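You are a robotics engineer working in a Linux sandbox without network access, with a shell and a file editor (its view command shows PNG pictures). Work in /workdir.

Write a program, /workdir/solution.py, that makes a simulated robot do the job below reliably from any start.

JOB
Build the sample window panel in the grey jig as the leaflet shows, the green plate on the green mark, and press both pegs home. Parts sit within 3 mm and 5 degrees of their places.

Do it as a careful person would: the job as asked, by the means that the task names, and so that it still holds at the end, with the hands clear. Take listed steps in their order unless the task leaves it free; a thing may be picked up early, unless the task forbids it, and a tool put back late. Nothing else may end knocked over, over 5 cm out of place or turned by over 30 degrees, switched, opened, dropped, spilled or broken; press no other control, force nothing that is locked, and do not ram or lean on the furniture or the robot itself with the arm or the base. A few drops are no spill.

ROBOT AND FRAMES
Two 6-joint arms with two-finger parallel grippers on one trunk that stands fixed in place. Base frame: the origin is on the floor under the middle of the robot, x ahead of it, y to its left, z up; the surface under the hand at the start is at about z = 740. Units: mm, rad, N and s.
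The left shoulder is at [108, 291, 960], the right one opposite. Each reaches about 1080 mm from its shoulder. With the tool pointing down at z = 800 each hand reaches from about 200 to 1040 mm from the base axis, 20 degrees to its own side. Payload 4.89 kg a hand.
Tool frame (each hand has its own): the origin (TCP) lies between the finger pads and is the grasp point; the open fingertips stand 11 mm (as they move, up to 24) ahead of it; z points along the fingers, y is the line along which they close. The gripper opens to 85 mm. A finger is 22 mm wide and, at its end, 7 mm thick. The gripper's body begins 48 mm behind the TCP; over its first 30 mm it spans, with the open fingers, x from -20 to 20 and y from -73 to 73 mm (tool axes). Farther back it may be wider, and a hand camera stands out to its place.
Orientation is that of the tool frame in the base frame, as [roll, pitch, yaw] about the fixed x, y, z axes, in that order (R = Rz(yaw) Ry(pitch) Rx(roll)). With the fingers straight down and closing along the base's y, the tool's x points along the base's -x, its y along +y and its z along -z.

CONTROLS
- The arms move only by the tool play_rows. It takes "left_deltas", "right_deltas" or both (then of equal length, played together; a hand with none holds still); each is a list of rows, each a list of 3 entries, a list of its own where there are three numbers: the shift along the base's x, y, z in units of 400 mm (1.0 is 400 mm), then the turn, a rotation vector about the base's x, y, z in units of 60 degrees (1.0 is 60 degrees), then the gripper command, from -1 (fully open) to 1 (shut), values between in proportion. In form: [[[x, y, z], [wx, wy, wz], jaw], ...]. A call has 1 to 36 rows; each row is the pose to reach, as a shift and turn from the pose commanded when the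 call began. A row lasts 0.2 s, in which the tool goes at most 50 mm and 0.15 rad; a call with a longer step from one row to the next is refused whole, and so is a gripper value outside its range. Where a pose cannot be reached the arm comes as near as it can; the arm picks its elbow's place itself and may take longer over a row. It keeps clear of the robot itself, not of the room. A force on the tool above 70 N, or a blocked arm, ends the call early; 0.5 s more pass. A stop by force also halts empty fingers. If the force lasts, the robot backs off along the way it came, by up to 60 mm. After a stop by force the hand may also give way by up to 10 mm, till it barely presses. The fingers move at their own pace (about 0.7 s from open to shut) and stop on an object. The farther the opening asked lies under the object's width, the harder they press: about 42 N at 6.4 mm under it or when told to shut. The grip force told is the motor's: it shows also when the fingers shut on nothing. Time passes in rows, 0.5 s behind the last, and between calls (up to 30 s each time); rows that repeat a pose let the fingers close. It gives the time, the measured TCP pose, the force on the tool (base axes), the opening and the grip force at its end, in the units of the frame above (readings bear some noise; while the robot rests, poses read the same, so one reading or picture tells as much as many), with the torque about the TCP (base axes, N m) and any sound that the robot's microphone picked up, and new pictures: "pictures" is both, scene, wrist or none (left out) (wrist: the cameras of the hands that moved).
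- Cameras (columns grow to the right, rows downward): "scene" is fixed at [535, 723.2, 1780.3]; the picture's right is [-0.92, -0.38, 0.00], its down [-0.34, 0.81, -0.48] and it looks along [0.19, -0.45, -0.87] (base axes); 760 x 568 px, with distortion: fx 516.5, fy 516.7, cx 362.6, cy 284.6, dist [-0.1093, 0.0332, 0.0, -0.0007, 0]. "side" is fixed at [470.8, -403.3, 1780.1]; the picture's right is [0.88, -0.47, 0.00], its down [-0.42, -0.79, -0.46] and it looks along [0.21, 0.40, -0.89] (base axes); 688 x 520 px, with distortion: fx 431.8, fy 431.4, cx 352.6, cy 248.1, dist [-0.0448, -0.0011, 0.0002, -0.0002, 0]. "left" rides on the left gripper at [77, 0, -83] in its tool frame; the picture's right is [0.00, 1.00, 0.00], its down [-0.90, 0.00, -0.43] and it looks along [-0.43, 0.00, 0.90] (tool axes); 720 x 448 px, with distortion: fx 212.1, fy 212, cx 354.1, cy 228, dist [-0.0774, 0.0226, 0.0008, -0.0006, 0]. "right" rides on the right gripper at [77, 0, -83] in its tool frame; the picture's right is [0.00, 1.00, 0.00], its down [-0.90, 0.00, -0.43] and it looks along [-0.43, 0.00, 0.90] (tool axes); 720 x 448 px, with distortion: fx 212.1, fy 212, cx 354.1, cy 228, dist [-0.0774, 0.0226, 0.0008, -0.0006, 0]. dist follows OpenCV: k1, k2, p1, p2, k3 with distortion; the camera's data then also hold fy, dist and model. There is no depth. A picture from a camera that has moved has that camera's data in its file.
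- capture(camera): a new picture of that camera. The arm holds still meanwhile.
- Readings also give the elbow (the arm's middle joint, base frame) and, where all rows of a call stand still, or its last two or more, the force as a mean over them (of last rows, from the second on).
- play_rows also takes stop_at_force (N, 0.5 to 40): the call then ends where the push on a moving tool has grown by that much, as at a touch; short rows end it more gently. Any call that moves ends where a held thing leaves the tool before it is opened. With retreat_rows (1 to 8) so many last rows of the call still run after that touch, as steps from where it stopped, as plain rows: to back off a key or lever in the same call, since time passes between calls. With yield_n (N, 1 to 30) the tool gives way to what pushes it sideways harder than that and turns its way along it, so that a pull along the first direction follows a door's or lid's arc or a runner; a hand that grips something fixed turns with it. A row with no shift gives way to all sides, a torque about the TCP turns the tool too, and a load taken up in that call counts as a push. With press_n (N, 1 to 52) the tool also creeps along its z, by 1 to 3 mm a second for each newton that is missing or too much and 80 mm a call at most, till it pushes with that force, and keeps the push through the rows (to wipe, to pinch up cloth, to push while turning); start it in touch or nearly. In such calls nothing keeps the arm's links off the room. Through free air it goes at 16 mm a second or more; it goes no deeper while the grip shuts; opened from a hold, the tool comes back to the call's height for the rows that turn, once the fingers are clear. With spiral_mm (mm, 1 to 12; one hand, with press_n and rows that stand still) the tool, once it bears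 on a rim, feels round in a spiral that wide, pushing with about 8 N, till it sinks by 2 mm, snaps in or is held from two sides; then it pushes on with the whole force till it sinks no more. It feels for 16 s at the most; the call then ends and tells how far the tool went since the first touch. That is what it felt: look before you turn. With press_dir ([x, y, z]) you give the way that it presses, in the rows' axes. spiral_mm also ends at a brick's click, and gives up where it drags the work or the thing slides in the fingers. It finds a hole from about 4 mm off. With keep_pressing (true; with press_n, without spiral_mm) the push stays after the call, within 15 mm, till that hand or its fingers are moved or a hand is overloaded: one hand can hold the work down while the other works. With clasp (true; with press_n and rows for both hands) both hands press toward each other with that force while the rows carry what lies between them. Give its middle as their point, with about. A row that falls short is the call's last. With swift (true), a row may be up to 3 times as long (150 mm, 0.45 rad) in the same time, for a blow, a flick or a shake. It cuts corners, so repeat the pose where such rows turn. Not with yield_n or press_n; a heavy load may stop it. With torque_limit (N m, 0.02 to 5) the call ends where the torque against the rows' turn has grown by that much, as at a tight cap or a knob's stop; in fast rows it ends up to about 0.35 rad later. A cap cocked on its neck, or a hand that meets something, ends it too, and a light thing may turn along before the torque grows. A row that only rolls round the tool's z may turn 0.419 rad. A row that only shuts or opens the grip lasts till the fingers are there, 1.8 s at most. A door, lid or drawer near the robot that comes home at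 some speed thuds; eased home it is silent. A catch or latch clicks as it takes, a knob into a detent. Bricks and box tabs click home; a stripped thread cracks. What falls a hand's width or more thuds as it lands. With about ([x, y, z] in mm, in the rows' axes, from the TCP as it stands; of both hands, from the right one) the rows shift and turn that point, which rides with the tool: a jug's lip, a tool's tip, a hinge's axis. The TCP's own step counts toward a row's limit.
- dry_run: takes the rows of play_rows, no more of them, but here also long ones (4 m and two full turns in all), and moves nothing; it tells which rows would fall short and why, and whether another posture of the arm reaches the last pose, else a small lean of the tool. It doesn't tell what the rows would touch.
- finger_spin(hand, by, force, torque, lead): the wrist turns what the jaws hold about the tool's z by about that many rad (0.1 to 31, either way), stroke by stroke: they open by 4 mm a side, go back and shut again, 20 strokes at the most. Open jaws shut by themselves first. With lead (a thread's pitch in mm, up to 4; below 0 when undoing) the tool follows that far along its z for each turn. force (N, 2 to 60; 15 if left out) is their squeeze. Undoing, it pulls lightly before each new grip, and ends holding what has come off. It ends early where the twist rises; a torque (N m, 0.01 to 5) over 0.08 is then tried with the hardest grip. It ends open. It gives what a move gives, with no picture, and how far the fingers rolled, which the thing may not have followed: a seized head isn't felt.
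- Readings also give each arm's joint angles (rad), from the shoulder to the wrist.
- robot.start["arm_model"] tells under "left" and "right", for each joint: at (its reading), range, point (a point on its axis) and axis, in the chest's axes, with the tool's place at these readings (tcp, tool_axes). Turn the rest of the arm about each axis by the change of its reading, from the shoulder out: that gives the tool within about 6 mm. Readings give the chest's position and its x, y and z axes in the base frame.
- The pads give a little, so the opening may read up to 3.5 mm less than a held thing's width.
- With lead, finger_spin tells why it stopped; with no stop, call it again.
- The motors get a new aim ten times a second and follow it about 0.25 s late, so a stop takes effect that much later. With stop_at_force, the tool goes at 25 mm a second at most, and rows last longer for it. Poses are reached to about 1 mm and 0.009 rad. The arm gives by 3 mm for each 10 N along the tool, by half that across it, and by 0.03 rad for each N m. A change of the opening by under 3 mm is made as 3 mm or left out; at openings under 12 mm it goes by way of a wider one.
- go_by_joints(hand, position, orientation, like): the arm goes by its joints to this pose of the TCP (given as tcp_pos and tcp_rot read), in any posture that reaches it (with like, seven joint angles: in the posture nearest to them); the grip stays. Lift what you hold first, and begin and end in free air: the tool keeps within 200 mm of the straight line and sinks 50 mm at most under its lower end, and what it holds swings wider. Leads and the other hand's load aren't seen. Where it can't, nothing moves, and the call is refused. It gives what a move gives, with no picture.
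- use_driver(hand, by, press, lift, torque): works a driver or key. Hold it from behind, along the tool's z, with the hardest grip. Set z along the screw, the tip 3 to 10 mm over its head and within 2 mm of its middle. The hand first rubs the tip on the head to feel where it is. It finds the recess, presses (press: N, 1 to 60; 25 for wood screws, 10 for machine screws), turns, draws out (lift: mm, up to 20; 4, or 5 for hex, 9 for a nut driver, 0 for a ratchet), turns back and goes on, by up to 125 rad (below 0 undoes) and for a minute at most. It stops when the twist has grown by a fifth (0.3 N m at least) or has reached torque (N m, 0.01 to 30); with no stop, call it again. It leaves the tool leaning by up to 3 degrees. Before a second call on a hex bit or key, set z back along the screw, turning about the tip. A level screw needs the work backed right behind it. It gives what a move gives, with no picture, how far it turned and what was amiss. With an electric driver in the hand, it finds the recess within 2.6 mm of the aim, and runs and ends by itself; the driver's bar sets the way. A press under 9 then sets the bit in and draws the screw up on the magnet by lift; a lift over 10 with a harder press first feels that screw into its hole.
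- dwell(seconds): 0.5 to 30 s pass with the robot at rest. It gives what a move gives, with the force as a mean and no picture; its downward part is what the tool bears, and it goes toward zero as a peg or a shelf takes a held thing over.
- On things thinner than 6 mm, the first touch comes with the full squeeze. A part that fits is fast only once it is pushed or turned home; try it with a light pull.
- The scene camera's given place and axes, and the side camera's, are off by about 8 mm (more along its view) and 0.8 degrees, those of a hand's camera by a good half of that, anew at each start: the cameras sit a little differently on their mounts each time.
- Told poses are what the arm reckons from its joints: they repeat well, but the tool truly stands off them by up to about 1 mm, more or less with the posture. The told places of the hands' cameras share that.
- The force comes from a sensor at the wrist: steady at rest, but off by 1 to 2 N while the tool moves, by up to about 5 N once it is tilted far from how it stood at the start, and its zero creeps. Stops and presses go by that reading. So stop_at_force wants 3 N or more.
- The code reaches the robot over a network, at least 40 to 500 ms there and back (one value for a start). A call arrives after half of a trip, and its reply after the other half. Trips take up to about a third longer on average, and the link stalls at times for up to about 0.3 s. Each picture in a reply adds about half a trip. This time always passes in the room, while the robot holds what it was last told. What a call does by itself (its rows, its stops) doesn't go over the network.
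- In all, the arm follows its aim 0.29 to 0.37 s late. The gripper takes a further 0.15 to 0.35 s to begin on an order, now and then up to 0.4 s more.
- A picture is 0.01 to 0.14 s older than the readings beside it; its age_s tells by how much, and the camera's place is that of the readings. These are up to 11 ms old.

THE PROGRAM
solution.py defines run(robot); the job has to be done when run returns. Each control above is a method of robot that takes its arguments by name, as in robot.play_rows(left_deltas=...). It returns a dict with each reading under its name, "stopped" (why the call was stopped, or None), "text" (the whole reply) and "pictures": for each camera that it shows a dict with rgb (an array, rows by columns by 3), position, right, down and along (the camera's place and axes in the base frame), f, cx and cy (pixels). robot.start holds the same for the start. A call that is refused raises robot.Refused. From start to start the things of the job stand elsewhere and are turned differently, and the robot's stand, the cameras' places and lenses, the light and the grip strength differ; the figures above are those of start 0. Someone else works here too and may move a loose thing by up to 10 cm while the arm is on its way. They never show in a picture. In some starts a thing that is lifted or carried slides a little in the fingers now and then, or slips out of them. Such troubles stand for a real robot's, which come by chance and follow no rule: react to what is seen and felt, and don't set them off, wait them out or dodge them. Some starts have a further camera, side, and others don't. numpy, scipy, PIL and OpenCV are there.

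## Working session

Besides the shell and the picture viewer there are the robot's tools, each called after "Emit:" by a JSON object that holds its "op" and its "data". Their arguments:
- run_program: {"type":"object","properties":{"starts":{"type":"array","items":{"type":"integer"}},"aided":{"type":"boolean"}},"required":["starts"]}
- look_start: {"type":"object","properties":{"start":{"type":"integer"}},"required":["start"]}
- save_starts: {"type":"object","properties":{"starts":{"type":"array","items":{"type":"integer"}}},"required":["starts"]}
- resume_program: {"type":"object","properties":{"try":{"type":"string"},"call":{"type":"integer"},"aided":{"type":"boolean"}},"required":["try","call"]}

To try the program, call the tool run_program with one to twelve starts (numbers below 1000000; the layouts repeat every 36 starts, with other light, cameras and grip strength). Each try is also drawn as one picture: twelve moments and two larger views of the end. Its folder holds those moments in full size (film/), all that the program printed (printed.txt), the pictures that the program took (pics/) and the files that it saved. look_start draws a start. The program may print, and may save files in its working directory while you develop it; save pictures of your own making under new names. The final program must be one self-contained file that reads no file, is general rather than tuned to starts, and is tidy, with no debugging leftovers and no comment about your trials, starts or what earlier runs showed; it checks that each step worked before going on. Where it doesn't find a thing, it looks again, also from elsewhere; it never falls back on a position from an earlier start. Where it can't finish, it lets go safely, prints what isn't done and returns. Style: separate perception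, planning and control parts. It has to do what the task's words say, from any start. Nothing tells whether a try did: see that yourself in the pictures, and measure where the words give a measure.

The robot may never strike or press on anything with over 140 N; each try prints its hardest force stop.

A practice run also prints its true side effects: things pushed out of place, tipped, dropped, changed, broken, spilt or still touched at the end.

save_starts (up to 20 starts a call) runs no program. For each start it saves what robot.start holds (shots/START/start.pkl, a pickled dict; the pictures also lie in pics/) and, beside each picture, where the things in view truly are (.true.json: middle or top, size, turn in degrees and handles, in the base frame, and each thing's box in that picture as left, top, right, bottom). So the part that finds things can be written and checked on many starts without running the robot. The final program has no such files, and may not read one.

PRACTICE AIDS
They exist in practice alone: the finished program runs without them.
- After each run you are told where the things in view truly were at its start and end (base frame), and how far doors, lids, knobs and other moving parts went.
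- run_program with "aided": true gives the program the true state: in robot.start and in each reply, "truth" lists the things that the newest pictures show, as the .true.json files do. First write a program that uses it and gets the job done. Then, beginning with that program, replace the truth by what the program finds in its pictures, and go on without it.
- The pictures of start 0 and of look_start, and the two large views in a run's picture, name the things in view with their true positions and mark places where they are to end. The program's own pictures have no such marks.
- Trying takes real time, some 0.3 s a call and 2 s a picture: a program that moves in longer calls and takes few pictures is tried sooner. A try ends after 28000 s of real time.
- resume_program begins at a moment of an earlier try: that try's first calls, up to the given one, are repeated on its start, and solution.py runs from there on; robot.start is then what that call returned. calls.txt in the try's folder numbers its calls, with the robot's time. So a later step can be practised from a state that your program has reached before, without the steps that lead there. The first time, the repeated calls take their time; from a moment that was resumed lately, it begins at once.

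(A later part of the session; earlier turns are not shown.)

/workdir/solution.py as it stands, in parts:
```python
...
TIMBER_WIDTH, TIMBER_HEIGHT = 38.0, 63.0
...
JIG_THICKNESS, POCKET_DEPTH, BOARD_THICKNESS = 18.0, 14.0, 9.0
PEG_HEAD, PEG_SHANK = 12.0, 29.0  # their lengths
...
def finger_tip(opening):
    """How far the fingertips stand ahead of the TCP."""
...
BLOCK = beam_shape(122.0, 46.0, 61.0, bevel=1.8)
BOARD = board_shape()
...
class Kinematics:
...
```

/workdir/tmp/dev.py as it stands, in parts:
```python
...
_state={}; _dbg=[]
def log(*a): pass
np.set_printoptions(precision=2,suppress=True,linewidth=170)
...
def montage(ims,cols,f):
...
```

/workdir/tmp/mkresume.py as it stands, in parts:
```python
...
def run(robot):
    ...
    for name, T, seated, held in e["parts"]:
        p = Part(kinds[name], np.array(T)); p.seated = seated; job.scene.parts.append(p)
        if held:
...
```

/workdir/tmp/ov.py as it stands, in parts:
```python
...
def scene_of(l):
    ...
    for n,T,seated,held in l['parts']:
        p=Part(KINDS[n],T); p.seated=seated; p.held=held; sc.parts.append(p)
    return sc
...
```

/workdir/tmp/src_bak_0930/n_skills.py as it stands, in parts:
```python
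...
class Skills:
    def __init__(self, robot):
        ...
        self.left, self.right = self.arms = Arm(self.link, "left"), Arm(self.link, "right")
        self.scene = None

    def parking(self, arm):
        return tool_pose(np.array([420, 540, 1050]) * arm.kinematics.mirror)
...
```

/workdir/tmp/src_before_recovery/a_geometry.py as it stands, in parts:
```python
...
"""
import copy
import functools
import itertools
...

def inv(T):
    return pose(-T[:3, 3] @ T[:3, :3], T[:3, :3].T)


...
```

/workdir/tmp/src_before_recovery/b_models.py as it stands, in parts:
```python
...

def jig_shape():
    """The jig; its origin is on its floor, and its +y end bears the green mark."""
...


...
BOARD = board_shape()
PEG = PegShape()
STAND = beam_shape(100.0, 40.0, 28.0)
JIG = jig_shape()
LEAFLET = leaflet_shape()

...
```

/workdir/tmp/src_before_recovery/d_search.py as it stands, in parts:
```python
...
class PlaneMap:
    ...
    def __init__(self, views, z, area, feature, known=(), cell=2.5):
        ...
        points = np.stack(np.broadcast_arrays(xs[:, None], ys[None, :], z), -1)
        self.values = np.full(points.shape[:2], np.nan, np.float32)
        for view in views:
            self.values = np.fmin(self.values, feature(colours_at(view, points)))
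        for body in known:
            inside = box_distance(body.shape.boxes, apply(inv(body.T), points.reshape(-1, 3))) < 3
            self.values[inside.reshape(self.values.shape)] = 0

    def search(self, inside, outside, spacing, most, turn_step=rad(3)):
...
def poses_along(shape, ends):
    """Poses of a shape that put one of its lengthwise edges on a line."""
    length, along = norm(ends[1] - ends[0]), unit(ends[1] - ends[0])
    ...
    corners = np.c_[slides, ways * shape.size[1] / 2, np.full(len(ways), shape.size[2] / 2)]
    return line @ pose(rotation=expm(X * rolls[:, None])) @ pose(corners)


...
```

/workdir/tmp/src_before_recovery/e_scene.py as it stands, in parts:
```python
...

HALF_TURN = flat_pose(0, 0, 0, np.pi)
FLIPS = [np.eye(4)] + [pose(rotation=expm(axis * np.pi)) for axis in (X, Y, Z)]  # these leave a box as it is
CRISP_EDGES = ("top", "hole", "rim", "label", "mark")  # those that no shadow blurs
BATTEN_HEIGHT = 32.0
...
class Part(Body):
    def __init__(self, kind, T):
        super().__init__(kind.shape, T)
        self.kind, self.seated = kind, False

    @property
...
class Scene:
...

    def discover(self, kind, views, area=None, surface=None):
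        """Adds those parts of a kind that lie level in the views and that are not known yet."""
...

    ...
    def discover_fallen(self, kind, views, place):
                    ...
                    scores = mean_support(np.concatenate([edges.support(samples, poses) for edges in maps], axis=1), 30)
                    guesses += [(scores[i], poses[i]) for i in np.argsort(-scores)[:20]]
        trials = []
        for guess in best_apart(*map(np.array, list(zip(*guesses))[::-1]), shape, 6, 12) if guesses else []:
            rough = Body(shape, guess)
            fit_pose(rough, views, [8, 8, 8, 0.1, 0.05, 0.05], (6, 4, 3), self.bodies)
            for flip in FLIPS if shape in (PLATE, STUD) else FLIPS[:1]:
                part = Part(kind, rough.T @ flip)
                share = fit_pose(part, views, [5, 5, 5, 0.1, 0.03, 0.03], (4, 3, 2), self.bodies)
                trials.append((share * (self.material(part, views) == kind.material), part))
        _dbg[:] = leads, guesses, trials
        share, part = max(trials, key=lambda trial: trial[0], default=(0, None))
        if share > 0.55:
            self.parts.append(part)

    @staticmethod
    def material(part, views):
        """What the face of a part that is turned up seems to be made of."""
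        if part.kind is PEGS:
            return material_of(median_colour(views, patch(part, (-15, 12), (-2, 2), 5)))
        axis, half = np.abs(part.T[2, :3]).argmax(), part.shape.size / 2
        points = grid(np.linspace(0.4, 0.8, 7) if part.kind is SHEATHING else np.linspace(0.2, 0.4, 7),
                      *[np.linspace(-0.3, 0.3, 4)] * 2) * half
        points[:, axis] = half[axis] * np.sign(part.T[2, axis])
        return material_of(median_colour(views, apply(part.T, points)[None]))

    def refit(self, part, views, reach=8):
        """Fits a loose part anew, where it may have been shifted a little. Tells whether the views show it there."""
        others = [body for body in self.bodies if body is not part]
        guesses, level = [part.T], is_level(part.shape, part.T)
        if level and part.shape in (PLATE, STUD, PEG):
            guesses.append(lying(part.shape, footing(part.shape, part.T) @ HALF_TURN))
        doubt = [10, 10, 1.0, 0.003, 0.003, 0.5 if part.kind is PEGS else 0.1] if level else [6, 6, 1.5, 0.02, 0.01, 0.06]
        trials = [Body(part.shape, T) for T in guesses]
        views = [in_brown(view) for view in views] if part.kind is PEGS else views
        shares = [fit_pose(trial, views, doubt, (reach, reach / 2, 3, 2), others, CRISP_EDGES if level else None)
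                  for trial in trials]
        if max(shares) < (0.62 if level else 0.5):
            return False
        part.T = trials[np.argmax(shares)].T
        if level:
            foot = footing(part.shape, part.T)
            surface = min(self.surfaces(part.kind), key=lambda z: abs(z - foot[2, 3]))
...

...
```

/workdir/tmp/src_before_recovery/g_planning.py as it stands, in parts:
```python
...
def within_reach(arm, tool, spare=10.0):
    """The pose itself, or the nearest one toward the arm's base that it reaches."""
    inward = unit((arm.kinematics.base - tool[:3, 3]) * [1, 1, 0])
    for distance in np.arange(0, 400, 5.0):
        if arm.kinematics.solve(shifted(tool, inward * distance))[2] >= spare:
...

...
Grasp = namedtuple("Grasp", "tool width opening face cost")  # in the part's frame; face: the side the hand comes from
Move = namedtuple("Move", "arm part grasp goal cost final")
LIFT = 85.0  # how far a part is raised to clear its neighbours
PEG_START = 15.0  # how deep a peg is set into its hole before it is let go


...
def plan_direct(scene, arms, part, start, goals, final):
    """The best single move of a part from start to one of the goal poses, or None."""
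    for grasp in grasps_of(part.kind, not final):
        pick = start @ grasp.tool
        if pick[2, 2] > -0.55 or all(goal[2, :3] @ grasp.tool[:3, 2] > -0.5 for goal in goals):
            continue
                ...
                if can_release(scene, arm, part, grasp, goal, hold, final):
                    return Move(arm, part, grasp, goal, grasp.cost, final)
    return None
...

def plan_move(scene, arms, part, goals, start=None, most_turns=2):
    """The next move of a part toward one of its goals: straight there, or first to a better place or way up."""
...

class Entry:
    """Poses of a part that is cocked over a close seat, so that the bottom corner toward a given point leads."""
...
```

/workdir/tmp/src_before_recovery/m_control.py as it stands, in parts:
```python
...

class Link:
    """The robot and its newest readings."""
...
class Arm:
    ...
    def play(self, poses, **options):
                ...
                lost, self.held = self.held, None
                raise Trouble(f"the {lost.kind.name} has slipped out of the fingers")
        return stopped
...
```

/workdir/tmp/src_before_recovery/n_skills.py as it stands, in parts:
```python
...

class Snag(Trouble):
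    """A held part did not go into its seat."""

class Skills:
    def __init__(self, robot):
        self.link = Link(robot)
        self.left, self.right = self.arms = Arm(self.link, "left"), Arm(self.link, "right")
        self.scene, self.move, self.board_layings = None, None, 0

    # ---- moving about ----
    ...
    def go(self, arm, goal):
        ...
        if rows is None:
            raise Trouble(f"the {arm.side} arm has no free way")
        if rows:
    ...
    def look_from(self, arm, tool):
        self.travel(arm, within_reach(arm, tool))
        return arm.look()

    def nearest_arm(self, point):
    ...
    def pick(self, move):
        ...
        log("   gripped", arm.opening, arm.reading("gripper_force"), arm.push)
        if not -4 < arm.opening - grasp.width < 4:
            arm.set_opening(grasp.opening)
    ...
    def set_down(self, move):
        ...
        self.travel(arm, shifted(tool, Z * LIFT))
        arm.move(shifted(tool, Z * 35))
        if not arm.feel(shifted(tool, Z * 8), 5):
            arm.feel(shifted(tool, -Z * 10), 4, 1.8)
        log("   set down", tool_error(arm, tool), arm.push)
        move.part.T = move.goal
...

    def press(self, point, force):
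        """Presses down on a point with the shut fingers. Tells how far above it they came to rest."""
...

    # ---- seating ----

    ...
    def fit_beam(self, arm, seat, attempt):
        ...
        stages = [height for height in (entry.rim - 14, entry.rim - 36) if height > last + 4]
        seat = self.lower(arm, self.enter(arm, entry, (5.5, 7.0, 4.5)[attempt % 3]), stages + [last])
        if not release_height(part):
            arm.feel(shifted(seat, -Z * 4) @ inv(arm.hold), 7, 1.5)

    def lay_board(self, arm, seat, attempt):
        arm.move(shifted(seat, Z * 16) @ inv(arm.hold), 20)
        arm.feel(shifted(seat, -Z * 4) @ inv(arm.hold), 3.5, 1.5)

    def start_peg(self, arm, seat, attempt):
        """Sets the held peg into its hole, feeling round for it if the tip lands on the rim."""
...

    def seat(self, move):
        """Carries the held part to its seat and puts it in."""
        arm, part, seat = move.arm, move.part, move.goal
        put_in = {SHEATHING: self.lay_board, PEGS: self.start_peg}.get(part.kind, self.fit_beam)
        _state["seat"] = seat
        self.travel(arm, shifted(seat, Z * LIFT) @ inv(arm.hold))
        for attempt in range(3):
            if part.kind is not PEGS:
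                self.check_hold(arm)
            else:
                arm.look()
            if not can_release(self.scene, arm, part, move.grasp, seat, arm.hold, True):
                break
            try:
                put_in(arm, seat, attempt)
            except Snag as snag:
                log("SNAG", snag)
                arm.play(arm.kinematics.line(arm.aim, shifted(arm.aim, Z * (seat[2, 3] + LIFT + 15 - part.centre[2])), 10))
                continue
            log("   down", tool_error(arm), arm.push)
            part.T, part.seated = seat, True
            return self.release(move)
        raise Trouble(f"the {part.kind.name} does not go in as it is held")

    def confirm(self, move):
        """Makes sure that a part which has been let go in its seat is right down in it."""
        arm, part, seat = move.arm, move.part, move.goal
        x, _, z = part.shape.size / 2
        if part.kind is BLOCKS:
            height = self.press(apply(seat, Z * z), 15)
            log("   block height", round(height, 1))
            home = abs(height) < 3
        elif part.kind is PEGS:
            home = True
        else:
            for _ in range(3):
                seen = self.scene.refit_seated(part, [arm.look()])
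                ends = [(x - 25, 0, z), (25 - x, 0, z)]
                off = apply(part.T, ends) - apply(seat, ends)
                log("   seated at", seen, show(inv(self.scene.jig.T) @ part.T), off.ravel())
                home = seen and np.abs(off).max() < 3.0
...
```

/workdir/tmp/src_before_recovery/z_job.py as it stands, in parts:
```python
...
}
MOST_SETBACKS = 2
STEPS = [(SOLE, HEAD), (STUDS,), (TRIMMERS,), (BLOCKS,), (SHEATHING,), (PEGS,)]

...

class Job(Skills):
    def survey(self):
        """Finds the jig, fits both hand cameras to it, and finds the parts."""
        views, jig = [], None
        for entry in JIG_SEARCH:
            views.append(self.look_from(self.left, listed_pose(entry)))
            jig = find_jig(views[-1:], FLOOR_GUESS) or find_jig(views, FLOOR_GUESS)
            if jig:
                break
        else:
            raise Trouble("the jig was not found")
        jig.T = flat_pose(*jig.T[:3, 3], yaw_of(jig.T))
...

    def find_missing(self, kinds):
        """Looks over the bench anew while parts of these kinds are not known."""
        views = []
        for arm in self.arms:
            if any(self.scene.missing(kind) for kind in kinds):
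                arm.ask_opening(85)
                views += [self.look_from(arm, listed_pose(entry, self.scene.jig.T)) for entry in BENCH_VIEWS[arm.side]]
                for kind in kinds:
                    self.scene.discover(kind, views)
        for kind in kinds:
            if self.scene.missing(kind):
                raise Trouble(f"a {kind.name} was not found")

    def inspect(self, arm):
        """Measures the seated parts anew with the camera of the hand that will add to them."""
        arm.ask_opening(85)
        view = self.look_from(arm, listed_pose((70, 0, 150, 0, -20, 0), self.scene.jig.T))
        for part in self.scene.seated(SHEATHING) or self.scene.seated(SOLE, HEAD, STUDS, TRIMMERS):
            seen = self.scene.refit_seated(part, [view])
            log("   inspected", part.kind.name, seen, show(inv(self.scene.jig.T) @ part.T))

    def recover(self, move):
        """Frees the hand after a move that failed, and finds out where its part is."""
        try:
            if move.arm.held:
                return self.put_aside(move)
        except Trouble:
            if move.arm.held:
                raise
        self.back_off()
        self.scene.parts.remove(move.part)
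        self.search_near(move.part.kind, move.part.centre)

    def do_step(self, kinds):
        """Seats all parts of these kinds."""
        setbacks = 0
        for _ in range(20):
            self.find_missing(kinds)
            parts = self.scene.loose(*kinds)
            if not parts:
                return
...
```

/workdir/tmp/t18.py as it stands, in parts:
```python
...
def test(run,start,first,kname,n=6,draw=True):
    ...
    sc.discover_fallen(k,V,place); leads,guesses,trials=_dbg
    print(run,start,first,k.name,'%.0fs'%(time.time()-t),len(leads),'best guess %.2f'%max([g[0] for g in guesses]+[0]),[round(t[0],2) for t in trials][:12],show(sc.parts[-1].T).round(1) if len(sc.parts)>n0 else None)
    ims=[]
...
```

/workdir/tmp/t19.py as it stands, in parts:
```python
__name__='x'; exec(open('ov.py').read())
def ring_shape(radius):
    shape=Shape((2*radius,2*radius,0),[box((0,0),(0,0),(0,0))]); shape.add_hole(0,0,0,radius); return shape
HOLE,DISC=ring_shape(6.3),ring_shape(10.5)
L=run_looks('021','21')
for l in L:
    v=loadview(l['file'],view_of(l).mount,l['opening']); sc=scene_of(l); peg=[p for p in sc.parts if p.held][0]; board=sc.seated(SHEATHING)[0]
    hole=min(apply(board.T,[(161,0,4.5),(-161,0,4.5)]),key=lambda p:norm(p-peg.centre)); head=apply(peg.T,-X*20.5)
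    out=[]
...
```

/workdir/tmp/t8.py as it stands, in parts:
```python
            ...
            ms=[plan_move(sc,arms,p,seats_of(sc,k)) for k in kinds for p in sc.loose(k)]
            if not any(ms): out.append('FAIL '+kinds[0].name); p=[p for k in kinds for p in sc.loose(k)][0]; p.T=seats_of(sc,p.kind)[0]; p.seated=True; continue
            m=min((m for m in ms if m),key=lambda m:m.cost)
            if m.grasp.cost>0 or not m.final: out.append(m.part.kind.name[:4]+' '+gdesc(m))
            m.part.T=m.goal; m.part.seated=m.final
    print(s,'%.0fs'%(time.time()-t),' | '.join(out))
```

```bash
cd /workdir; python3 - <<'E'
import re
def sub(p, old, new):
    s=open(p).read(); assert s.count(old)==1,(p,old,s.count(old)); open(p,'w').write(s.replace(old,new))
p='src/b_models.py'
sub(p,'''def jig_shape():''','''def ring_shape(radius):
    shape = Shape((2 * radius, 2 * radius, 0), [box((0, 0), (0, 0), (0, 0))])
    shape.add_hole(0, 0, 0, radius)
    return shape


def jig_shape():''')
sub(p,'''PEG = PegShape()
''','''PEG = PegShape()
PEG_FACE = ring_shape(PEG_HEAD_RADIUS - 0.1)
BOARD_HOLE = ring_shape(6.3)
''')
p='src/d_search.py'
sub(p,'''        self.values = np.full(points.shape[:2], np.nan, np.float32)
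        for view in views:
            self.values = np.fmin(self.values, feature(colours_at(view, points)))
        for body in known:
            inside = box_distance(body.shape.boxes, apply(inv(body.T), points.reshape(-1, 3))) < 3
            self.values[inside.reshape(self.values.shape)] = 0
''','''        cells, values = points.reshape(-1, 3), np.full(points[..., 0].size, np.nan, np.float32)
        taller = [body for body in known if body.T[2, 3] > z + 10]
        for view in views:
            seen = feature(colours_at(view, points)).ravel()
            for body in taller:
                shown, local = np.flatnonzero(seen < np.nan_to_num(values, nan=np.inf)), inv(body.T)
                seen[shown[sight_blocked(body.shape.boxes, apply(local, view.eye), apply(local, cells[shown]))]] = np.nan
            values = np.fmin(values, seen)
        for body in known:
            values[box_distance(body.shape.boxes, apply(inv(body.T), cells)) < 3] = 0
        self.values = values.reshape(points.shape[:2])
''')
sub(p,'''    """Poses of a shape that put one of its lengthwise edges on a line."""''','''    """Poses of a shape that put one of its lengthwise edges on a line. None of them is upside down."""''')
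sub(p,'''    return line @ pose(rotation=expm(X * rolls[:, None])) @ pose(corners)
''','''    poses = line @ pose(rotation=expm(X * rolls[:, None])) @ pose(corners)
    return np.where(poses[:, 2:3, 2:3] < 0, poses @ END_OVER_END, poses)


def find_ring(shape, centre, view, doubt):
    """The middle of a level ring that is expected near a point, or None. doubt is sideways and in height."""
    trials = []
    for start in grid([0, -0.8, 0.8], [0, -0.8, 0.8], [0]) * doubt[0]:
        ring = Body(shape, pose(centre + start))
        share = fit_pose(ring, [view], [doubt[0], *doubt, 1e-3, 1e-3, 1e-3], (6, 4, 3, 2))
        trials.append((share - norm(start) / 100, ring.T[:3, 3]))
    share, found = max(trials, key=lambda trial: trial[0])
    return found if share > 0.65 else None
''')
p='src/a_geometry.py'
sub(p,'''def inv(T):''','''HALF_TURN, END_OVER_END = flat_pose(0, 0, 0, np.pi), pose(rotation=expm(Y * np.pi))


def inv(T):''')
p='src/e_scene.py'
sub(p,'''HALF_TURN = flat_pose(0, 0, 0, np.pi)
FLIPS = [np.eye(4)] + [pose(rotation=expm(axis * np.pi)) for axis in (X, Y, Z)]  # these leave a box as it is
''','')
s=open(p).read()
a=s.index('        trials = []\n        for guess in best_apart'); b=s.index('    @staticmethod\n    def material')
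s=s[:a]+'''        trials = []
        for guess in best_apart(*map(np.array, zip(*guesses)), shape, 6, 12) if guesses else []:
            rough = Body(shape, guess)
            fit_pose(rough, views, [8, 8, 8, 0.1, 0.05, 0.05], (6, 4, 3), self.bodies)
            for turn in (np.eye(4), HALF_TURN)[:1 + (shape in (PLATE, STUD))]:
                part = Part(kind, rough.T @ turn)
                share = fit_pose(part, views, [5, 5, 5, 0.1, 0.03, 0.03], (4, 3, 2), self.bodies)
                trials.append((share * (self.material(part, views) == kind.material), part))
        _dbg[:] = leads, guesses, trials
        share, part = max(trials, key=lambda trial: trial[0], default=(0, None))
        log("   fallen", kind.name, round(share, 2), part and show(part.T))
        if share > 0.55:
            part.T = self.hole_side_up(part, views) if shape is PLATE else part.T
            self.refit(part, views, 4)
            self.parts.append(part)

    def hole_side_up(self, plate, views):
        """The pose of a plate whose hole may be in either of two faces. One that shows in neither is underneath."""
        poses = sorted((plate.T, plate.T @ END_OVER_END), key=lambda T: T[2, 2])
        shares = [fit_pose(Body(PLATE, T), views, [1, 1, 0.5, 1e-3, 1e-3, 1e-3], (3, 2), self.bodies, ("hole",)) for T in poses]
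        log("   hole shares", shares)
        return poses[int(shares[1] > max(shares[0], 0.45))]

    def discover_standing(self, seat, view):
        """Adds a peg that stands in its hole, upright or leaning."""
        head = find_ring(PEG_FACE, apply(seat, -X * (PEG.end + 15)), view, (8, 8))
        if head is not None:
            axis = unit(apply(seat, X * (PEG.neck + BOARD_THICKNESS / 2)) - head)
            peg = Part(PEGS, pose(head + axis * PEG.end, expm(turn_between(seat[:3, 0], axis)) @ seat[:3, :3]))
            if self.material(peg, [view]) == PEGS.material:
                self.parts.append(peg)

    def review(self, views, place, wanted):
        """Brings what is known of the loose parts round a place up to date, and looks there for a wanted kind."""
        kinds = [wanted]
        for part in self.loose():
            near = box_distance(part.shape.hull, apply(inv(part.T), [place]))[0] < 170
            if near and not self.refit(part, nearest_views(views, part)):
                self.parts.remove(part)
                kinds.append(part.kind)
        for kind in kinds:
            for surface in self.surfaces(kind):
                if self.missing(kind):
                    self.discover(kind, views, [(value - 300, value + 300) for value in place[:2]], surface)
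        for kind in kinds:
            if self.missing(kind) and kind is not PEGS:
                self.discover_fallen(kind, views, place)

'''+s[b:]
s=s.replace("guesses += [(scores[i], poses[i]) for i in np.argsort(-scores)[:20]]","guesses += [(poses[i], scores[i]) for i in np.argsort(-scores)[:20]]")
s=s.replace('''        if part.kind is PEGS:
            return material_of(median_colour(views, patch(part, (-15, 12), (-2, 2), 5)))
''','''        if part.kind is PEGS:
            spots = patch(part, (-15, 12), (-2, 2), 5) if is_level(PEG, part.T) else patch(part, (-PEG.end,) * 2, (-6, 6), 0)
            return material_of(median_colour(views, spots))
''')
s=s.replace('''        self.kind, self.seated = kind, False
''','''        self.kind, self.seat = kind, None  # the seat that it has been put into

    @property
    def seated(self):
        return self.seat is not None
''')
open(p,'w').write(s)
E
sed -i 's/p.seated=seated; p.held/p.seat=T if seated else None; p.held/' tmp/ov.py; sed -i 's/p.seated = seated;/p.seat = p.T if seated else None;/' tmp/mkresume.py; sed -i 's/p.seated=True; continue/p.seat=p.T; continue/; s/m.part.seated=m.final/m.part.seat=m.goal if m.final else None/' tmp/t8.py
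sed -i 's/max(\[g\[0\] for g in guesses\]/max([g[1] for g in guesses]/' tmp/t18.py; sed -i 's/^def log(\*a): pass/def log(*a):\n    if "-v" in sys.argv: print(*a)/' tmp/dev.py
grep -n "TROUBLE" runs/020_start*/log.txt
```

```text
runs/020_start12/log.txt:26:[74] TROUBLE the head plate has slipped out of the fingers
runs/020_start3/log.txt:135:[254] TROUBLE the insulation block has slipped out of the fingers
runs/020_start33/log.txt:8:[43] TROUBLE the sole plate has slipped out of the fingers
runs/020_start33/log.txt:13:[57] TROUBLE the fingers did not close on the sole plate
runs/020_start33/log.txt:18:[72] TROUBLE the fingers did not close on the sole plate
runs/020_start5/log.txt:185:[330] TROUBLE the board has slipped out of the fingers
```

```bash
cd /workdir; sed -i 's/hole_side_up/turned_by_hole/g' src/e_scene.py; cd tmp; cat > t18.py <<'E'
"""t18.py RUN START FIRSTCALL kind [nviews]: review on the ring views"""
__name__='x'; exec(open('ov.py').read())
def test(run,start,first,kname,n=6):
    L=[l for l in run_looks(run,start) if l['call']>=first][:n]; V=[view_of(l) for l in L]; sc=scene_of(L[0]); k=[v for v in KINDS.values() if v.name.startswith(kname)][0]
    place=(V[0].mount.arm_error@V[0].told_tool)[:3,3]*[1,1,0]+Z*780; old=list(sc.parts); t=time.time(); _dbg[:]=[],[],[]
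    sc.review(V,place,k); leads,guesses,trials=_dbg; new=[p for p in sc.parts if p not in old]
    print(run,start,first,k.name,'%.0fs'%(time.time()-t),len(leads),[round(t[0],2) for t in trials][:12],'gone',[p.kind.name for p in old if p not in sc.parts],[(p.kind.name,show(p.T).round(1)) for p in new])
    ims=[]
    for v in V:
        im=overlay(v,new,sc.bodies,s=1,mask=False)
        for i,e in enumerate(leads if '-l' in sys.argv else []):
            p=v.project(e); cv2.line(im,*[tuple(np.clip(q,-999,999).astype(int)) for q in p],(255,0,255) if i<4 else (80,80,255),1)
        ims.append(im)
    return ims
a=[x for x in sys.argv[1:] if x[0]!='-']
if a: montage(test(a[0],a[1],int(a[2]),a[3],int((a+[6])[4])),2,'a.png')
E
python3 t18.py 020 12 75 head -v; python3 t18.py 020 3 255 insu -v; python3 t18.py 020 5 331 board -v;  python3 t18.py 020 33 44 sole 3 -v
```

```text
020 12 75 head plate 2s 0 [] gone [] [('head plate', array([682.9, -36.9, 790.2,   0. ,   0. ,  16.1]))]
   fallen insulation block 0.74 [ 512.86 -530.21  764.36  -93.66    0.01  -83.28]
020 3 255 insulation block 4s 14 [0.74, 0.74, 0.74, 0.74, 0.64, 0.42] gone [] [('insulation block', array([ 512.9, -530.2,  764.4,  -93.7,    0. ,  -83.3]))]
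020 5 331 board 4s 0 [] gone [] [('board', array([678.8, 111.2, 825.1,   0. ,   0. ,  89.5]))]
020 33 44 sole plate 1s 0 [] gone [] [('sole plate', array([ 765.6,  370.4,  771.2,    0. ,    0. , -179.1]))]
```

```bash
cd /workdir/tmp; python3 - <<'E'
import sys; sys.argv=sys.argv[:1]
exec(open('t18.py').read())
for run,start,first,kname,n in (('020',12,75,'head',6),('020',5,331,'board',6),('020',33,44,'sole',3)):
    L=[l for l in run_looks(run,start) if l['call']>=first][:n]; V=[view_of(l) for l in L]; sc=scene_of(L[0]); k=[v for v in KINDS.values() if v.name.startswith(kname)][0]
    place=(V[0].mount.arm_error@V[0].told_tool)[:3,3]*[1,1,0]+Z*780
    sc.review(V,place,k); p=sc.parts.pop()
    for tags in (CRISP_EDGES,None):
        b=Body(p.shape,p.T); s0=fit_pose(b,V,[5,5,1,.003,.003,.03],(4,3,2),sc.bodies,tags); b=Body(p.shape,p.T); s1=fit_pose(b,V,[8,8,8,.1,.05,.05],(6,4,3,2),sc.bodies,tags); print(kname,round(s0,2),round(s1,2),show(b.T))
    sys.argv.append('-v'); sc.discover_fallen(k,V,place); sys.argv.pop(); print(show(sc.parts[-1].T))
E
```

```text
head 0.59 0.97 [681.65 -39.04 798.97  -0.46   3.9   17.1 ]
head 0.6 0.94 [681.5  -39.01 799.    -0.27   3.93  17.12]
   fallen head plate 0.94 [681.5  -39.01 799.    -0.27   3.93  17.12]
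   hole shares [0.0, 1.0]
[681.5  -39.01 799.    -0.27   3.93  17.12]
board 0.95 0.95 [678.8  111.24 824.79   0.04   0.13  89.5 ]
board 0.95 0.95 [678.8  111.24 824.79   0.04   0.13  89.5 ]
   fallen board 0.95 [678.8  111.24 824.79   0.03   0.13  89.5 ]
[678.8  111.23 825.1    0.     0.    89.5 ]
sole 0.95 0.94 [ 765.59  370.64  771.14   -0.42   -0.02 -179.13]
sole 0.92 0.92 [ 765.52  370.79  771.19   -0.61   -0.   -179.07]
   fallen sole plate 0.92 [ 765.52  370.79  771.19   -0.62   -0.   -179.07]
   hole shares [0.0, 0.8703703703703703]
[ 765.59  371.07  771.2     0.      0.   -179.13]
```

```bash
cd /workdir; python3 - <<'E'
def sub(p, old, new):
    s=open(p).read(); assert s.count(old)==1,(p,old,s.count(old)); open(p,'w').write(s.replace(old,new))
p='src/e_scene.py'
s=open(p).read()
a=s.index('        if share > 0.55:\n            part.T = self.turned'); b=s.index('    def discover_standing')
s=s[:a]+'''        if share > 0.55:
            self.parts.append(part)

    def examine(self, part, views):
        """Finds out how a beam or board is tilted, and which face of a plate bears the hole: one that shows none is down."""
        fit_pose(part, views, [8, 8, 8, 0.1, 0.05, 0.05], (6, 4, 3, 2), self.bodies)
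        if part.shape is PLATE:
            poses = sorted((part.T, part.T @ END_OVER_END), key=lambda T: T[2, 2])
            down, up = (fit_pose(Body(PLATE, T), views, [1, 1, 0.5, 1e-3, 1e-3, 1e-3], (3, 2), self.bodies, ("hole",)) for T in poses)
            part.T = poses[int(up > max(down, 0.45))]
            log("   hole shares", down, up)
        self.refit(part, views, 4)
        log("   found", part.kind.name, show(part.T))

'''+s[b:]
a=s.index('        for kind in kinds:\n            for surface in self.surfaces(kind):'); b=s.index('    @staticmethod\n    def material')
s=s[:a]+'''        for kind in kinds:
            known = len(self.parts)
            for surface in self.surfaces(kind):
                if self.missing(kind):
                    self.discover(kind, views, [(value - 300, value + 300) for value in place[:2]], surface)
            if kind is not PEGS:
                if self.missing(kind):
                    self.discover_fallen(kind, views, place)
                for part in self.parts[known:]:
                    self.examine(part, views)

'''+s[b:]
open(p,'w').write(s)
E
cd tmp; python3 t18.py 020 12 75 head -v; python3 t18.py 020 3 255 insu -v; python3 t18.py 020 5 331 board -v;  python3 t18.py 020 33 44 sole 3 -v
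```

```text
   hole shares 0.0 0.0
   found head plate [ 681.5   -39.01  799.06 -179.73   -3.93 -162.88]
020 12 75 head plate 2s 0 [] gone [] [('head plate', array([ 681.5,  -39. ,  799.1, -179.7,   -3.9, -162.9]))]
   fallen insulation block 0.74 [ 512.86 -530.21  764.36  -93.66    0.01  -83.28]
   found insulation block [ 512.86 -530.21  764.36  -93.68   -0.    -83.28]
020 3 255 insulation block 4s 14 [0.74, 0.74, 0.74, 0.74, 0.64, 0.42] gone [] [('insulation block', array([ 512.9, -530.2,  764.4,  -93.7,   -0. ,  -83.3]))]
   found board [678.8  111.23 825.1    0.     0.    89.5 ]
020 5 331 board 4s 0 [] gone [] [('board', array([678.8, 111.2, 825.1,   0. ,   0. ,  89.5]))]
   hole shares 0.0 0.0
   found sole plate [ 765.52  370.81  771.24 -179.34    0.      0.93]
020 33 44 sole plate 1s 0 [] gone [] [('sole plate', array([ 765.5,  370.8,  771.2, -179.3,    0. ,    0.9]))]
```

```bash
cd /workdir; python3 - <<'E'
def sub(p, old, new):
    s=open(p).read(); assert s.count(old)==1,(p,old,s.count(old)); open(p,'w').write(s.replace(old,new))
p='src/e_scene.py'
sub(p,'''            down, up = (fit_pose(Body(PLATE, T), views, [1, 1, 0.5, 1e-3, 1e-3, 1e-3], (3, 2), self.bodies, ("hole",)) for T in poses)
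''','''            down, up = (fit_pose(Body(PLATE, T), views, [1, 1, 0.5, 1e-3, 1e-3, 1e-3], (3, 2), self.others(part), ("hole",))
                        for T in poses)
''')
sub(p,'''        others = [body for body in self.bodies if body is not part]
''','')
sub(p,'''(reach, reach / 2, 3, 2), others, CRISP''','''(reach, reach / 2, 3, 2), self.others(part), CRISP''')
sub(p,'''    @property
    def bench(self):''','''    def others(self, part):
        return [body for body in self.bodies if body is not part]

    @property
    def bench(self):''')
E
cd tmp; python3 t18.py 020 12 75 head -v;  python3 t18.py 020 33 44 sole 3 -v
```

```text
   hole shares 0.0 1.0
   found head plate [681.5  -39.01 799.    -0.27   3.93  17.12]
020 12 75 head plate 2s 0 [] gone [] [('head plate', array([681.5, -39. , 799. ,  -0.3,   3.9,  17.1]))]
   hole shares 0.0 0.8888888888888888
   found sole plate [ 765.59  371.07  771.2     0.      0.   -179.14]
020 33 44 sole plate 1s 0 [] gone [] [('sole plate', array([ 765.6,  371.1,  771.2,    0. ,    0. , -179.1]))]
```

```bash
cd /workdir; python3 - <<'E'
def sub(p, old, new):
    s=open(p).read(); assert s.count(old)==1,(p,old,s.count(old)); open(p,'w').write(s.replace(old,new))
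p='src/a_geometry.py'
sub(p,'import copy\n','import contextlib\nimport copy\n')
p='src/g_planning.py'
sub(p,'''    """The pose itself, or the nearest one toward the arm's base that it reaches."""''','''    """The pose itself, or the nearest one in line with the arm's base that it reaches."""''')
sub(p,'for distance in np.arange(0, 400, 5.0):','for distance in sorted(np.arange(-150, 400, 5.0), key=abs):')
sub(p,'Move = namedtuple("Move", "arm part grasp goal cost final")','Move = namedtuple("Move", "arm part grasp start goal cost final")')
sub(p,'return Move(arm, part, grasp, goal, grasp.cost, final)','return Move(arm, part, grasp, start, goal, grasp.cost, final)')
sub(p,'''    """The best single move of a part from start to one of the goal poses, or None."""
''','''    """The best single move of a part from start to one of the goal poses, or None."""
    if min(part_clearance(scene, part, shifted(start, Z * rise)) for rise in (15, 35, 60)) < -4:
        return None
''')
sub(p,'''def plan_move(scene,''','''def plan_aside(scene, arms, part):
    """A move that only takes a part out of the way, or None."""
    for turns in range(len(RESTS)):
        move = plan_direct(scene, arms, part, part.T, list(staging_places(scene, part, turns)), False)
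        if move:
            return move
    return None


def plan_move(scene,''')
sub(p,'''class Entry:''','''def off_seat(part, seat):
    """How far the two ends of a part's top lie from where they belong."""
    x, _, z = part.shape.size / 2
    ends = [(-x, 0, 0), (x, 0, 0)] if part.kind is PEGS else [(25 - x, 0, z), (x - 25, 0, z)]
    return apply(part.T, ends) - apply(seat, ends)


def seat_taken(scene, part, partly):
    """The free seat in which a part lies, or None. With partly, it need not be right down."""
    depth = {PLATE: POCKET_DEPTH, PEG: PEG_SHANK - BOARD_THICKNESS, BOARD: 0}.get(part.shape, TIMBER_HEIGHT)
    for seat in seats_of(scene, part.kind):
        if (np.abs(off_seat(part, seat)) < [TOLERANCE, TOLERANCE, max(depth * partly - 4, TOLERANCE)]).all():
            return seat
    return None


def board_misfit(scene, hole):
    """How far the board has to be drawn to bring one of its holes over the plate's. A first peg fixes it lengthwise."""
    axes = scene.seated(SHEATHING)[0].T[:3, :3]
    plate = min(scene.seated(SOLE, HEAD), key=lambda plate: norm(plate.centre - hole))
    return axes @ ((plate.centre - hole) @ axes * [not scene.seated(PEGS), 1, 0])


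def circle(radius, count):
    return [radius * np.array([np.cos(a), np.sin(a), 0]) for a in np.linspace(0, 2 * np.pi, count, endpoint=False)]


class Entry:''')
sub(p,'''PEG_START = 15.0  # how deep a peg is set into its hole before it is let go
''','''PEG_START = 16.0  # how deep a peg is set into its hole before it is let go
TOLERANCE = 3.0
''')

p='src/m_control.py'
sub(p,'''class Link:''','''class Dropped(Trouble):
    """A part has left the fingers."""


class Link:''')
sub(p,'raise Trouble(f"the {lost.kind.name} has slipped','raise Dropped(f"the {lost.kind.name} has slipped')

p='src/n_skills.py'
s=open(p).read()
s=s.replace('''class Skills:
''','''class NotHome(Trouble):
    """A part that was put into its seat is not right in it."""


class Skills:
''')
s=s.replace('''        self.scene, self.move, self.board_layings = None, None, 0
''','''        self.scene = None
        self.part, self.move = None, None  # what is being worked on
''')
s=s.replace('''        self.travel(arm, within_reach(arm, tool))
        return arm.look()
''','''        """Takes a picture from a tool pose, or from as near to it as the hand comes freely."""
        tool = within_reach(arm, tool)
        while self.scene and arm_clearance(self.scene, arm, tool, arm.opening) < 5:
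            tool = within_reach(arm, shifted(tool, Z * 20))
        self.travel(arm, tool)
        return arm.look()
''')
s=s.replace("if not -4 < arm.opening - grasp.width < 4:","if not grasp.width - 4 < arm.opening < (grasp.width + 4 if move.final else grasp.opening - 2):")
a=s.index('        arm.move(shifted(tool, Z * 35))'); b=s.index('        log("   set down"')
s=s[:a]+'''        arm.feel(shifted(tool, Z * 8), 5)
        arm.feel(shifted(arm.aim, -Z * 18), 4, 1.8)
'''+s[b:]
a=s.index('    def press(self'); b=s.index('    # ---- seating')
s=s[:a]+'''    def press(self, point, force, rub=0.0):
        """Presses down on a point with the shut fingers, circling by rub. Tells how far above it they came to rest."""
        arm, heading = self.nearest_arm(point)
        tool = tool_pose(point + Z * finger_tip(0), heading)
        arm.ask_opening(0)
        self.travel(arm, shifted(tool, Z * 75))
        if arm.feel(shifted(tool, Z * 25), 4) or arm.feel(shifted(tool, -Z * 8), 4, 3):
            for _ in range(4):
                before = arm.tool[2, 3]
                arm.play([shifted(arm.aim, offset) for offset in circle(rub, 7)] + [arm.aim], press_n=force)
                log("      pressed", tool_error(arm, tool), arm.push)
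                if before - arm.tool[2, 3] < 0.7:
                    break
        height = arm.tool[2, 3] - tool[2, 3]
        arm.move(shifted(arm.tool, Z * 60), 20)
        return height

'''+s[b:]
a=s.index('    def start_peg('); b=s.index('    def seat(self')
s=s[:a]+'''    def sight_hole(self, arm, seat):
        """Measures the held peg and the board's hole in one picture. Gives the peg's seat under that hole."""
        peg, mouth = arm.held, apply(seat, X * PEG.neck)
        over = shifted(seat, Z * (PEG_SHANK + 12)) @ inv(arm.hold)
        arm.move(shifted(over, -26 * unit(over[:3, 0] * [1, 1, 0])), 20)
        arm.follow([arm.aim] * 2)
        view, face = arm.look(), apply(peg.T, -X * PEG.end)
        hole, head = find_ring(BOARD_HOLE, mouth, view, (4, 0.3)), find_ring(PEG_FACE, face, view, (4, 6))
        if head is None:
            raise Trouble("the peg is not seen in the fingers")
        log("      sighted", None if hole is None else (hole - mouth) @ flat(over), (head - face) @ flat(over), "misfit", board_misfit(self.scene, mouth) @ flat(over))
        arm.take(peg, inv(arm.tool) @ shifted(peg.T, head - face))
        return seat if hole is None else shifted(seat, hole - mouth)

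    def probe(self, arm, rim, spread):
        """Dabs the held peg about a tool pose, at which its tip is level with a hole's rim, till it sinks in.

        It is lifted between dabs, since dragging its tip would swing it round in the fingers.
        """
        for offset in [np.zeros(3)] + circle(spread / 2, 6) + circle(spread, 12):
            above = shifted(rim, offset + Z * 2.5)
            arm.play(straight(arm.aim, shifted(arm.aim, Z * max(above[2, 3] - arm.aim[2, 3], 0)), 1, 0))
            arm.play(arm.kinematics.line(arm.aim, above, 10) + [above] * 2)
            arm.feel(shifted(above, -Z * 10.5), 5, 1.3)
            log("      dab", offset @ flat(rim), (arm.tool - rim)[:3, 3] @ flat(rim), arm.push @ flat(rim))
            if rim[2, 3] - arm.tool[2, 3] > 5.5:
                return shifted(rim, offset)
        raise Trouble("the peg did not find its hole")

    def start_peg(self, arm, seat, attempt):
        """Sets the held peg through the board's hole into the plate's. On the way it draws the board into line."""
        misfit = board_misfit(self.scene, seat[:3, 3])
        rim = shifted(self.sight_hole(arm, seat), Z * PEG_SHANK) @ inv(arm.hold)
        self.probe(arm, shifted(self.probe(arm, rim, 4.0), misfit - Z * BOARD_THICKNESS), 3.6)
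        return shifted(seat, misfit)

'''+s[b:]
a=s.index('    def seat(self')
s=s[:a]+'''    def seat(self, move):
        """Carries the held part to its seat and puts it in."""
        arm, part, seat = move.arm, move.part, move.goal
        put_in = {SHEATHING: self.lay_board, PEGS: self.start_peg}.get(part.kind, self.fit_beam)
        _state["seat"] = seat
        self.travel(arm, shifted(seat, Z * LIFT) @ inv(arm.hold))
        for attempt in range(3):
            if part.kind is not PEGS:
                self.check_hold(arm)
            if not can_release(self.scene, arm, part, move.grasp, seat, arm.hold, True):
                break
            try:
                part.T = part.seat = put_in(arm, seat, attempt)
                log("   down", tool_error(arm), arm.push)
                return self.release(move)
            except Snag as snag:
                log("SNAG", snag)
                arm.play(arm.kinematics.line(arm.aim, shifted(arm.aim, Z * (seat[2, 3] + LIFT + 15 - part.centre[2])), 10))
        raise Trouble(f"the {part.kind.name} does not go in as it is held")

    # ---- checking ----

    def block_is_home(self, arm, block):
        height = self.press(apply(block.seat, Z * BLOCK.size[2] / 2), 15)
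        log("   block height", round(height, 1))
        block.T = shifted(block.seat, Z * height)
        return abs(height) < TOLERANCE

    def peg_is_upright(self, arm, peg):
        face = apply(peg.seat, -X * (PEG.end + release_height(peg)))
        head = find_ring(PEG_FACE, face, arm.look(), (4, 8))
        log("   peg stands", None if head is None else head - face)
        return head is not None and norm((head - face)[:2]) < 4

    def timber_is_home(self, arm, part):
        """Measures a beam or the board, and presses down an end that stands proud."""
        for _ in range(3):
            if not self.scene.refit_seated(part, [arm.look()]):
                break
            off, view_pose = off_seat(part, part.seat), arm.aim
            log("   seated at", show(inv(self.scene.jig.T) @ part.T), off.ravel())
            if np.abs(off).max() < TOLERANCE or off[:, 2].max() < 2 or part.kind is SHEATHING:
                return np.abs(off).max() < TOLERANCE
            x, _, z = part.shape.size / 2
            self.press(apply(part.seat, ((x - 25) * np.sign(off[1, 2] - off[0, 2]), 0, z)), 20)
            arm.ask_opening(60)
            self.travel(arm, view_pose)
        return False

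    def confirm(self, arm, part):
        """Makes sure that a part lies right in its seat. The arm's camera has to be over it."""
        self.part = part
        if not {BLOCKS: self.block_is_home, PEGS: self.peg_is_upright}.get(part.kind, self.timber_is_home)(arm, part):
            part.seat = None
            raise NotHome(f"the {part.kind.name} is not home")

    def press_home(self, peg):
        """Presses a started peg right down. One that binds is worked loose with a circling press."""
        self.part = peg
        for force, rub in ((45, 0), (25, 3), (50, 0)):
            height = self.press(apply(peg.seat, -X * PEG.end), force, rub)
            log("   peg height", round(height, 1))
            peg.T = shifted(peg.seat, Z * height)
            if abs(height) < 2 and not rub:
                peg.pressed = True
                return
        peg.seat = None
        raise NotHome("a peg does not go home")

    # ---- whole moves ----

    def transfer(self, move, plan):
        """Looks at a part from where it will be taken, plans anew from what is seen, and carries the move out."""
        def hover():
            return shifted(part.T @ move.grasp.tool, way_out(part.T, move.grasp) * LIFT)

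        part = self.part = move.part
        for _ in range(3):
            arm = move.arm
            arm.ask_opening(85 if is_level(part.shape, part.T) and part.kind is not PEGS else move.grasp.opening)
            self.check_place(part, self.look_from(arm, hover()))
            move = self.move = plan(part)
            if not move:
                raise Trouble(f"no hand can take the {part.kind.name}")
            if move.arm is arm:
                break
        log("move", part.kind.name, gdesc(move), show(part.T))
        if norm(difference(hover(), move.arm.aim) * [1, 1, 1, 99, 99, 99]) > 25:
            self.travel(move.arm, hover())
        self.pick(move)
        if move.final:
            self.seat(move)
            self.confirm(move.arm, part)
        else:
            self.set_down(move)

    def back_off(self):
        """Raises the hands that are low, straight up."""
        for arm in self.arms:
            if arm.aim[2, 3] < self.scene.table_z + 170:
                arm.play(arm.kinematics.line(arm.aim, within_reach(arm, shifted(arm.aim, Z * 100), 2), 15))

    def put_aside(self):
        """Puts the held part down on a free place, or else back where it was, so that it can be taken anew."""
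        arm, part, grasp = self.move[:3]
        places = (place for turns in range(len(RESTS)) for place in staging_places(self.scene, part, turns))
        usable = (place for place in places if (place @ inv(arm.hold))[2, 2] < -0.5
                  and can_release(self.scene, arm, part, grasp, place, arm.hold, False))
        self.set_down(self.move._replace(goal=next(usable, self.move.start)))
'''
s=s.replace('''        if not release_height(part):
            arm.feel(shifted(seat, -Z * 4) @ inv(arm.hold), 7, 1.5)
''','''        if not release_height(part):
            arm.feel(shifted(felt, -Z * 4) @ inv(arm.hold), 7, 1.5)
        return seat
''').replace("        seat = self.lower(arm, self.enter(","        felt = self.lower(arm, self.enter(")
s=s.replace('''        arm.feel(shifted(seat, -Z * 4) @ inv(arm.hold), 3.5, 1.5)
''','''        arm.feel(shifted(seat, -Z * 4) @ inv(arm.hold), 3.5, 1.5)
        return seat
''')
open(p,'w').write(s)
sub('src/e_scene.py','''        self.kind, self.seat = kind, None  # the seat that it has been put into
''','''        self.kind, self.seat, self.pressed = kind, None, False  # seat: the one that it has been put into
''')

p='src/z_job.py'
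s=open(p).read()
s=s.replace("MOST_SETBACKS = 2\n","""# Views round a place: turn, distance, height over the table, pitch.
RING_VIEWS = [(0, 0, 320, 0)] + [(turn, 130, 215, 12) for turn in (-140, -75, 0, 75, 140)]
MOST_SETBACKS, MOST_ACTIONS = 14, 70
""")
s=s.replace('''class Job(Skills):
''','''class Job(Skills):
    def __init__(self, robot):
        super().__init__(robot)
        self.setbacks, self.frame_checked = 0, True

    @property
    def variation(self):
        """-1, 0 or 1, changing with each setback, so that a search is not repeated from the very same places."""
        return (self.setbacks + 1) % 3 - 1

''')
a=s.index('    def find_missing(')
s=s[:a]+'''    def find_missing(self, kinds):
        """Looks over the bench anew while parts of these kinds are not known."""
        views, origin = [], shifted(self.scene.jig.T, self.variation * np.array([60, 90, 0]))
        for arm in self.arms:
            if any(self.scene.missing(kind) for kind in kinds):
                arm.ask_opening(85)
                views += self.views_from(arm, [listed_pose(entry, origin) for entry in BENCH_VIEWS[arm.side]])
                for kind in kinds:
                    self.scene.discover(kind, views)
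        for kind in kinds:
            if self.scene.missing(kind):
                raise Trouble(f"a {kind.name} was not found")

    def views_from(self, arm, tools):
        """Pictures from those of these poses that the hand can get to."""
        views = []
        for tool in tools:
            with contextlib.suppress(NoWay):
                views.append(self.look_from(arm, tool))
        return views

    def view_jig(self, arm):
        arm.ask_opening(85)
        self.travel(arm, within_reach(arm, listed_pose((70, 0, 150, 0, -20, 0), self.scene.jig.T)))

    def inspect(self, arm):
        """Measures the frame anew, with the camera of the hand that will add to it."""
        self.view_jig(arm)
        view = arm.look()
        for part in self.scene.seated(SOLE, HEAD, STUDS, TRIMMERS):
            if not self.scene.refit_seated(part, [view]) or np.abs(off_seat(part, part.seat)).max() > TOLERANCE:
                self.confirm(arm, part)
        self.frame_checked = True

    def search_near(self, kind, place):
        """Views a place from several sides, and takes stock of what lies there."""
        arm, heading = self.nearest_arm(place)
        arm.ask_opening(85)
        tools = []
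        for turn, radius, height, pitch in RING_VIEWS:
            tool = tool_pose([*place[:2], self.scene.table_z + height], heading + rad(turn + 20 * self.variation), rad(pitch))
            tools.append(shifted(tool, radius * unit(tool[:3, 0] * [1, 1, 0])))
        self.scene.review(self.views_from(arm, tools), place, kind)
        if kind is PEGS and self.scene.missing(PEGS) and self.scene.seated(SHEATHING):
            for seat in seats_of(self.scene, PEGS)[::12]:
                arm, heading = self.nearest_arm(seat[:3, 3])
                view = self.look_from(arm, tool_pose(seat[:3, 3] + Z * 90, heading, rad(20)))
                self.scene.discover_standing(flat_pose(*seat[:3, 3], heading) @ pose(rotation=expm(Y * np.pi / 2)), view)

    def recover(self, trouble):
        """Frees the hands after a step that failed, and finds out where the part that it was about has got to."""
        part = self.part
        self.frame_checked = False
        if isinstance(trouble, Dropped):
            self.scene.parts.remove(part)
        self.back_off()
        if any(arm.held for arm in self.arms):
            self.put_aside()
        elif part:
            self.search_near(part.kind, part.centre)
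            for found in self.scene.loose(part.kind) if part.kind in self.step else []:
                found.seat = seat_taken(self.scene, found, not isinstance(trouble, NotHome))
                if found.seated and found.kind is not PEGS:
                    arm = self.nearest_arm(found.centre)[0]
                    self.view_jig(arm)
                    self.confirm(arm, found)

    @property
    def step(self):
        """The kinds of the first step that is not done."""
        return next((kinds for kinds in STEPS if len(self.scene.seated(*kinds)) < sum(kind.count for kind in kinds)), ())

    def plan_seating(self, part):
        return plan_move(self.scene, self.arms, part, seats_of(self.scene, part.kind))

    def plan_clearing(self, part):
        return plan_aside(self.scene, self.arms, part)

    def move_next(self, parts):
        """Brings one of these parts nearer to its seat, first any that has fallen. If none can be taken, makes room."""
        strays = [part for part in parts if self.scene.is_stray(part)]
        move = min(filter(None, map(self.plan_seating, strays or parts)), key=lambda move: move.cost, default=None)
        if move:
            if move.final and not strays and move.part.kind is not PEGS and (move.part.kind is SHEATHING or not self.frame_checked):
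                self.inspect(move.arm)
            return self.transfer(move, self.plan_seating)
        self.part = (strays or parts)[0]
        for other in self.scene.neighbours(self.part):
            move = self.plan_clearing(other)
            if move:
                return self.transfer(move, self.plan_clearing)
        raise Trouble(f"no hand can take the {self.part.kind.name}")

    def advance(self):
        """Does the next thing that the job needs. Tells whether there was one."""
        kinds, proud = self.step, [peg for peg in self.scene.seated(PEGS) if not peg.pressed]
        if any(self.scene.missing(kind) for kind in kinds):
            self.find_missing(kinds)
        elif kinds:
            self.move_next(self.scene.loose(*kinds))
        elif proud:
            self.press_home(proud[0])
        return bool(kinds or proud)

    def build(self):
        self.survey()
        pending = None
        for _ in range(MOST_ACTIONS):
            try:
                if pending:
                    self.recover(pending)
                elif not self.advance():
                    return
                pending = None
            except Trouble as trouble:
                log("TROUBLE", trouble)
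                pending, self.setbacks = trouble, self.setbacks + 1
                if self.setbacks > MOST_SETBACKS:
                    raise

    def withdraw(self):
        """Leaves the hands empty and clear of the work."""
        with contextlib.suppress(Trouble):
            self.back_off()
            if any(arm.held for arm in self.arms):
                self.put_aside()
        for arm in self.arms:
            with contextlib.suppress(Trouble):
                self.park(arm)

    def undone(self):
        done = [part.kind for part in self.scene.seated() if part.kind is not PEGS or part.pressed] if self.scene else []
        return [f"{kind.count - done.count(kind)} x {kind.name}" for kinds in STEPS for kind in kinds if done.count(kind) < kind.count]


def run(robot):
    job = Job(robot)
    try:
        job.build()
    except Trouble as trouble:
        print("Stopped:", trouble)
    finally:
        if job.scene:
            job.withdraw()
        print("Not in place: " + ", ".join(job.undone()) if job.undone() else "The panel is built.")
'''
open(p,'w').write(s)
sub('src/n_skills.py','''class Snag(Trouble):''','''class NoWay(Trouble):
    """No free path to a pose was found."""


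class Snag(Trouble):''')
sub('src/n_skills.py','raise Trouble(f"the {arm.side} arm has no free way")','raise NoWay(f"the {arm.side} arm has no free way")')
sub('src/e_scene.py','''    def discover(self,''','''    def is_stray(self, part):
        """Whether a loose part has fallen over, or onto the jig or another part."""
        return not is_level(part.shape, part.T) or footing(part.shape, part.T)[2, 3] > self.surfaces(part.kind)[0] + 5

    def neighbours(self, part):
        """The loose beams that leave no room for a finger beside a part, the nearest first."""
        gaps = {other: box_distance(part.shape.boxes, apply(inv(part.T) @ other.T, other.shape.bulk)).min()
                for other in self.loose(SOLE, HEAD, STUDS, TRIMMERS, BLOCKS) if other is not part}
        return sorted((other for other in gaps if gaps[other] < 45), key=gaps.get)

    def discover(self,''')
E
cat >> tmp/devlog.py <<'E'
_dbg = []
def flat(T): return expm(Z * yaw_of(T))
E
cat > build.sh <<'E'
#!/bin/bash
# build.sh [dev files appended after the job]; with none, the logging lines are left out
cd /workdir
if [ $# -gt 0 ]; then cat src/[a-z]_*.py "$@" > solution.py
else cat src/[a-z]_*.py | grep -vE '^\s*(log\(|_state\[|_dbg\[)' | sed 's/except Snag as snag:/except Snag:/' > solution.py; fi
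python3 -c "import ast;ast.parse(open('/workdir/solution.py').read())"
E
./build.sh && python3 -m pyflakes solution.py 2>&1 | head; ./build.sh tmp/devlog.py
```

```text
python3.13: No module named pyflakes
```

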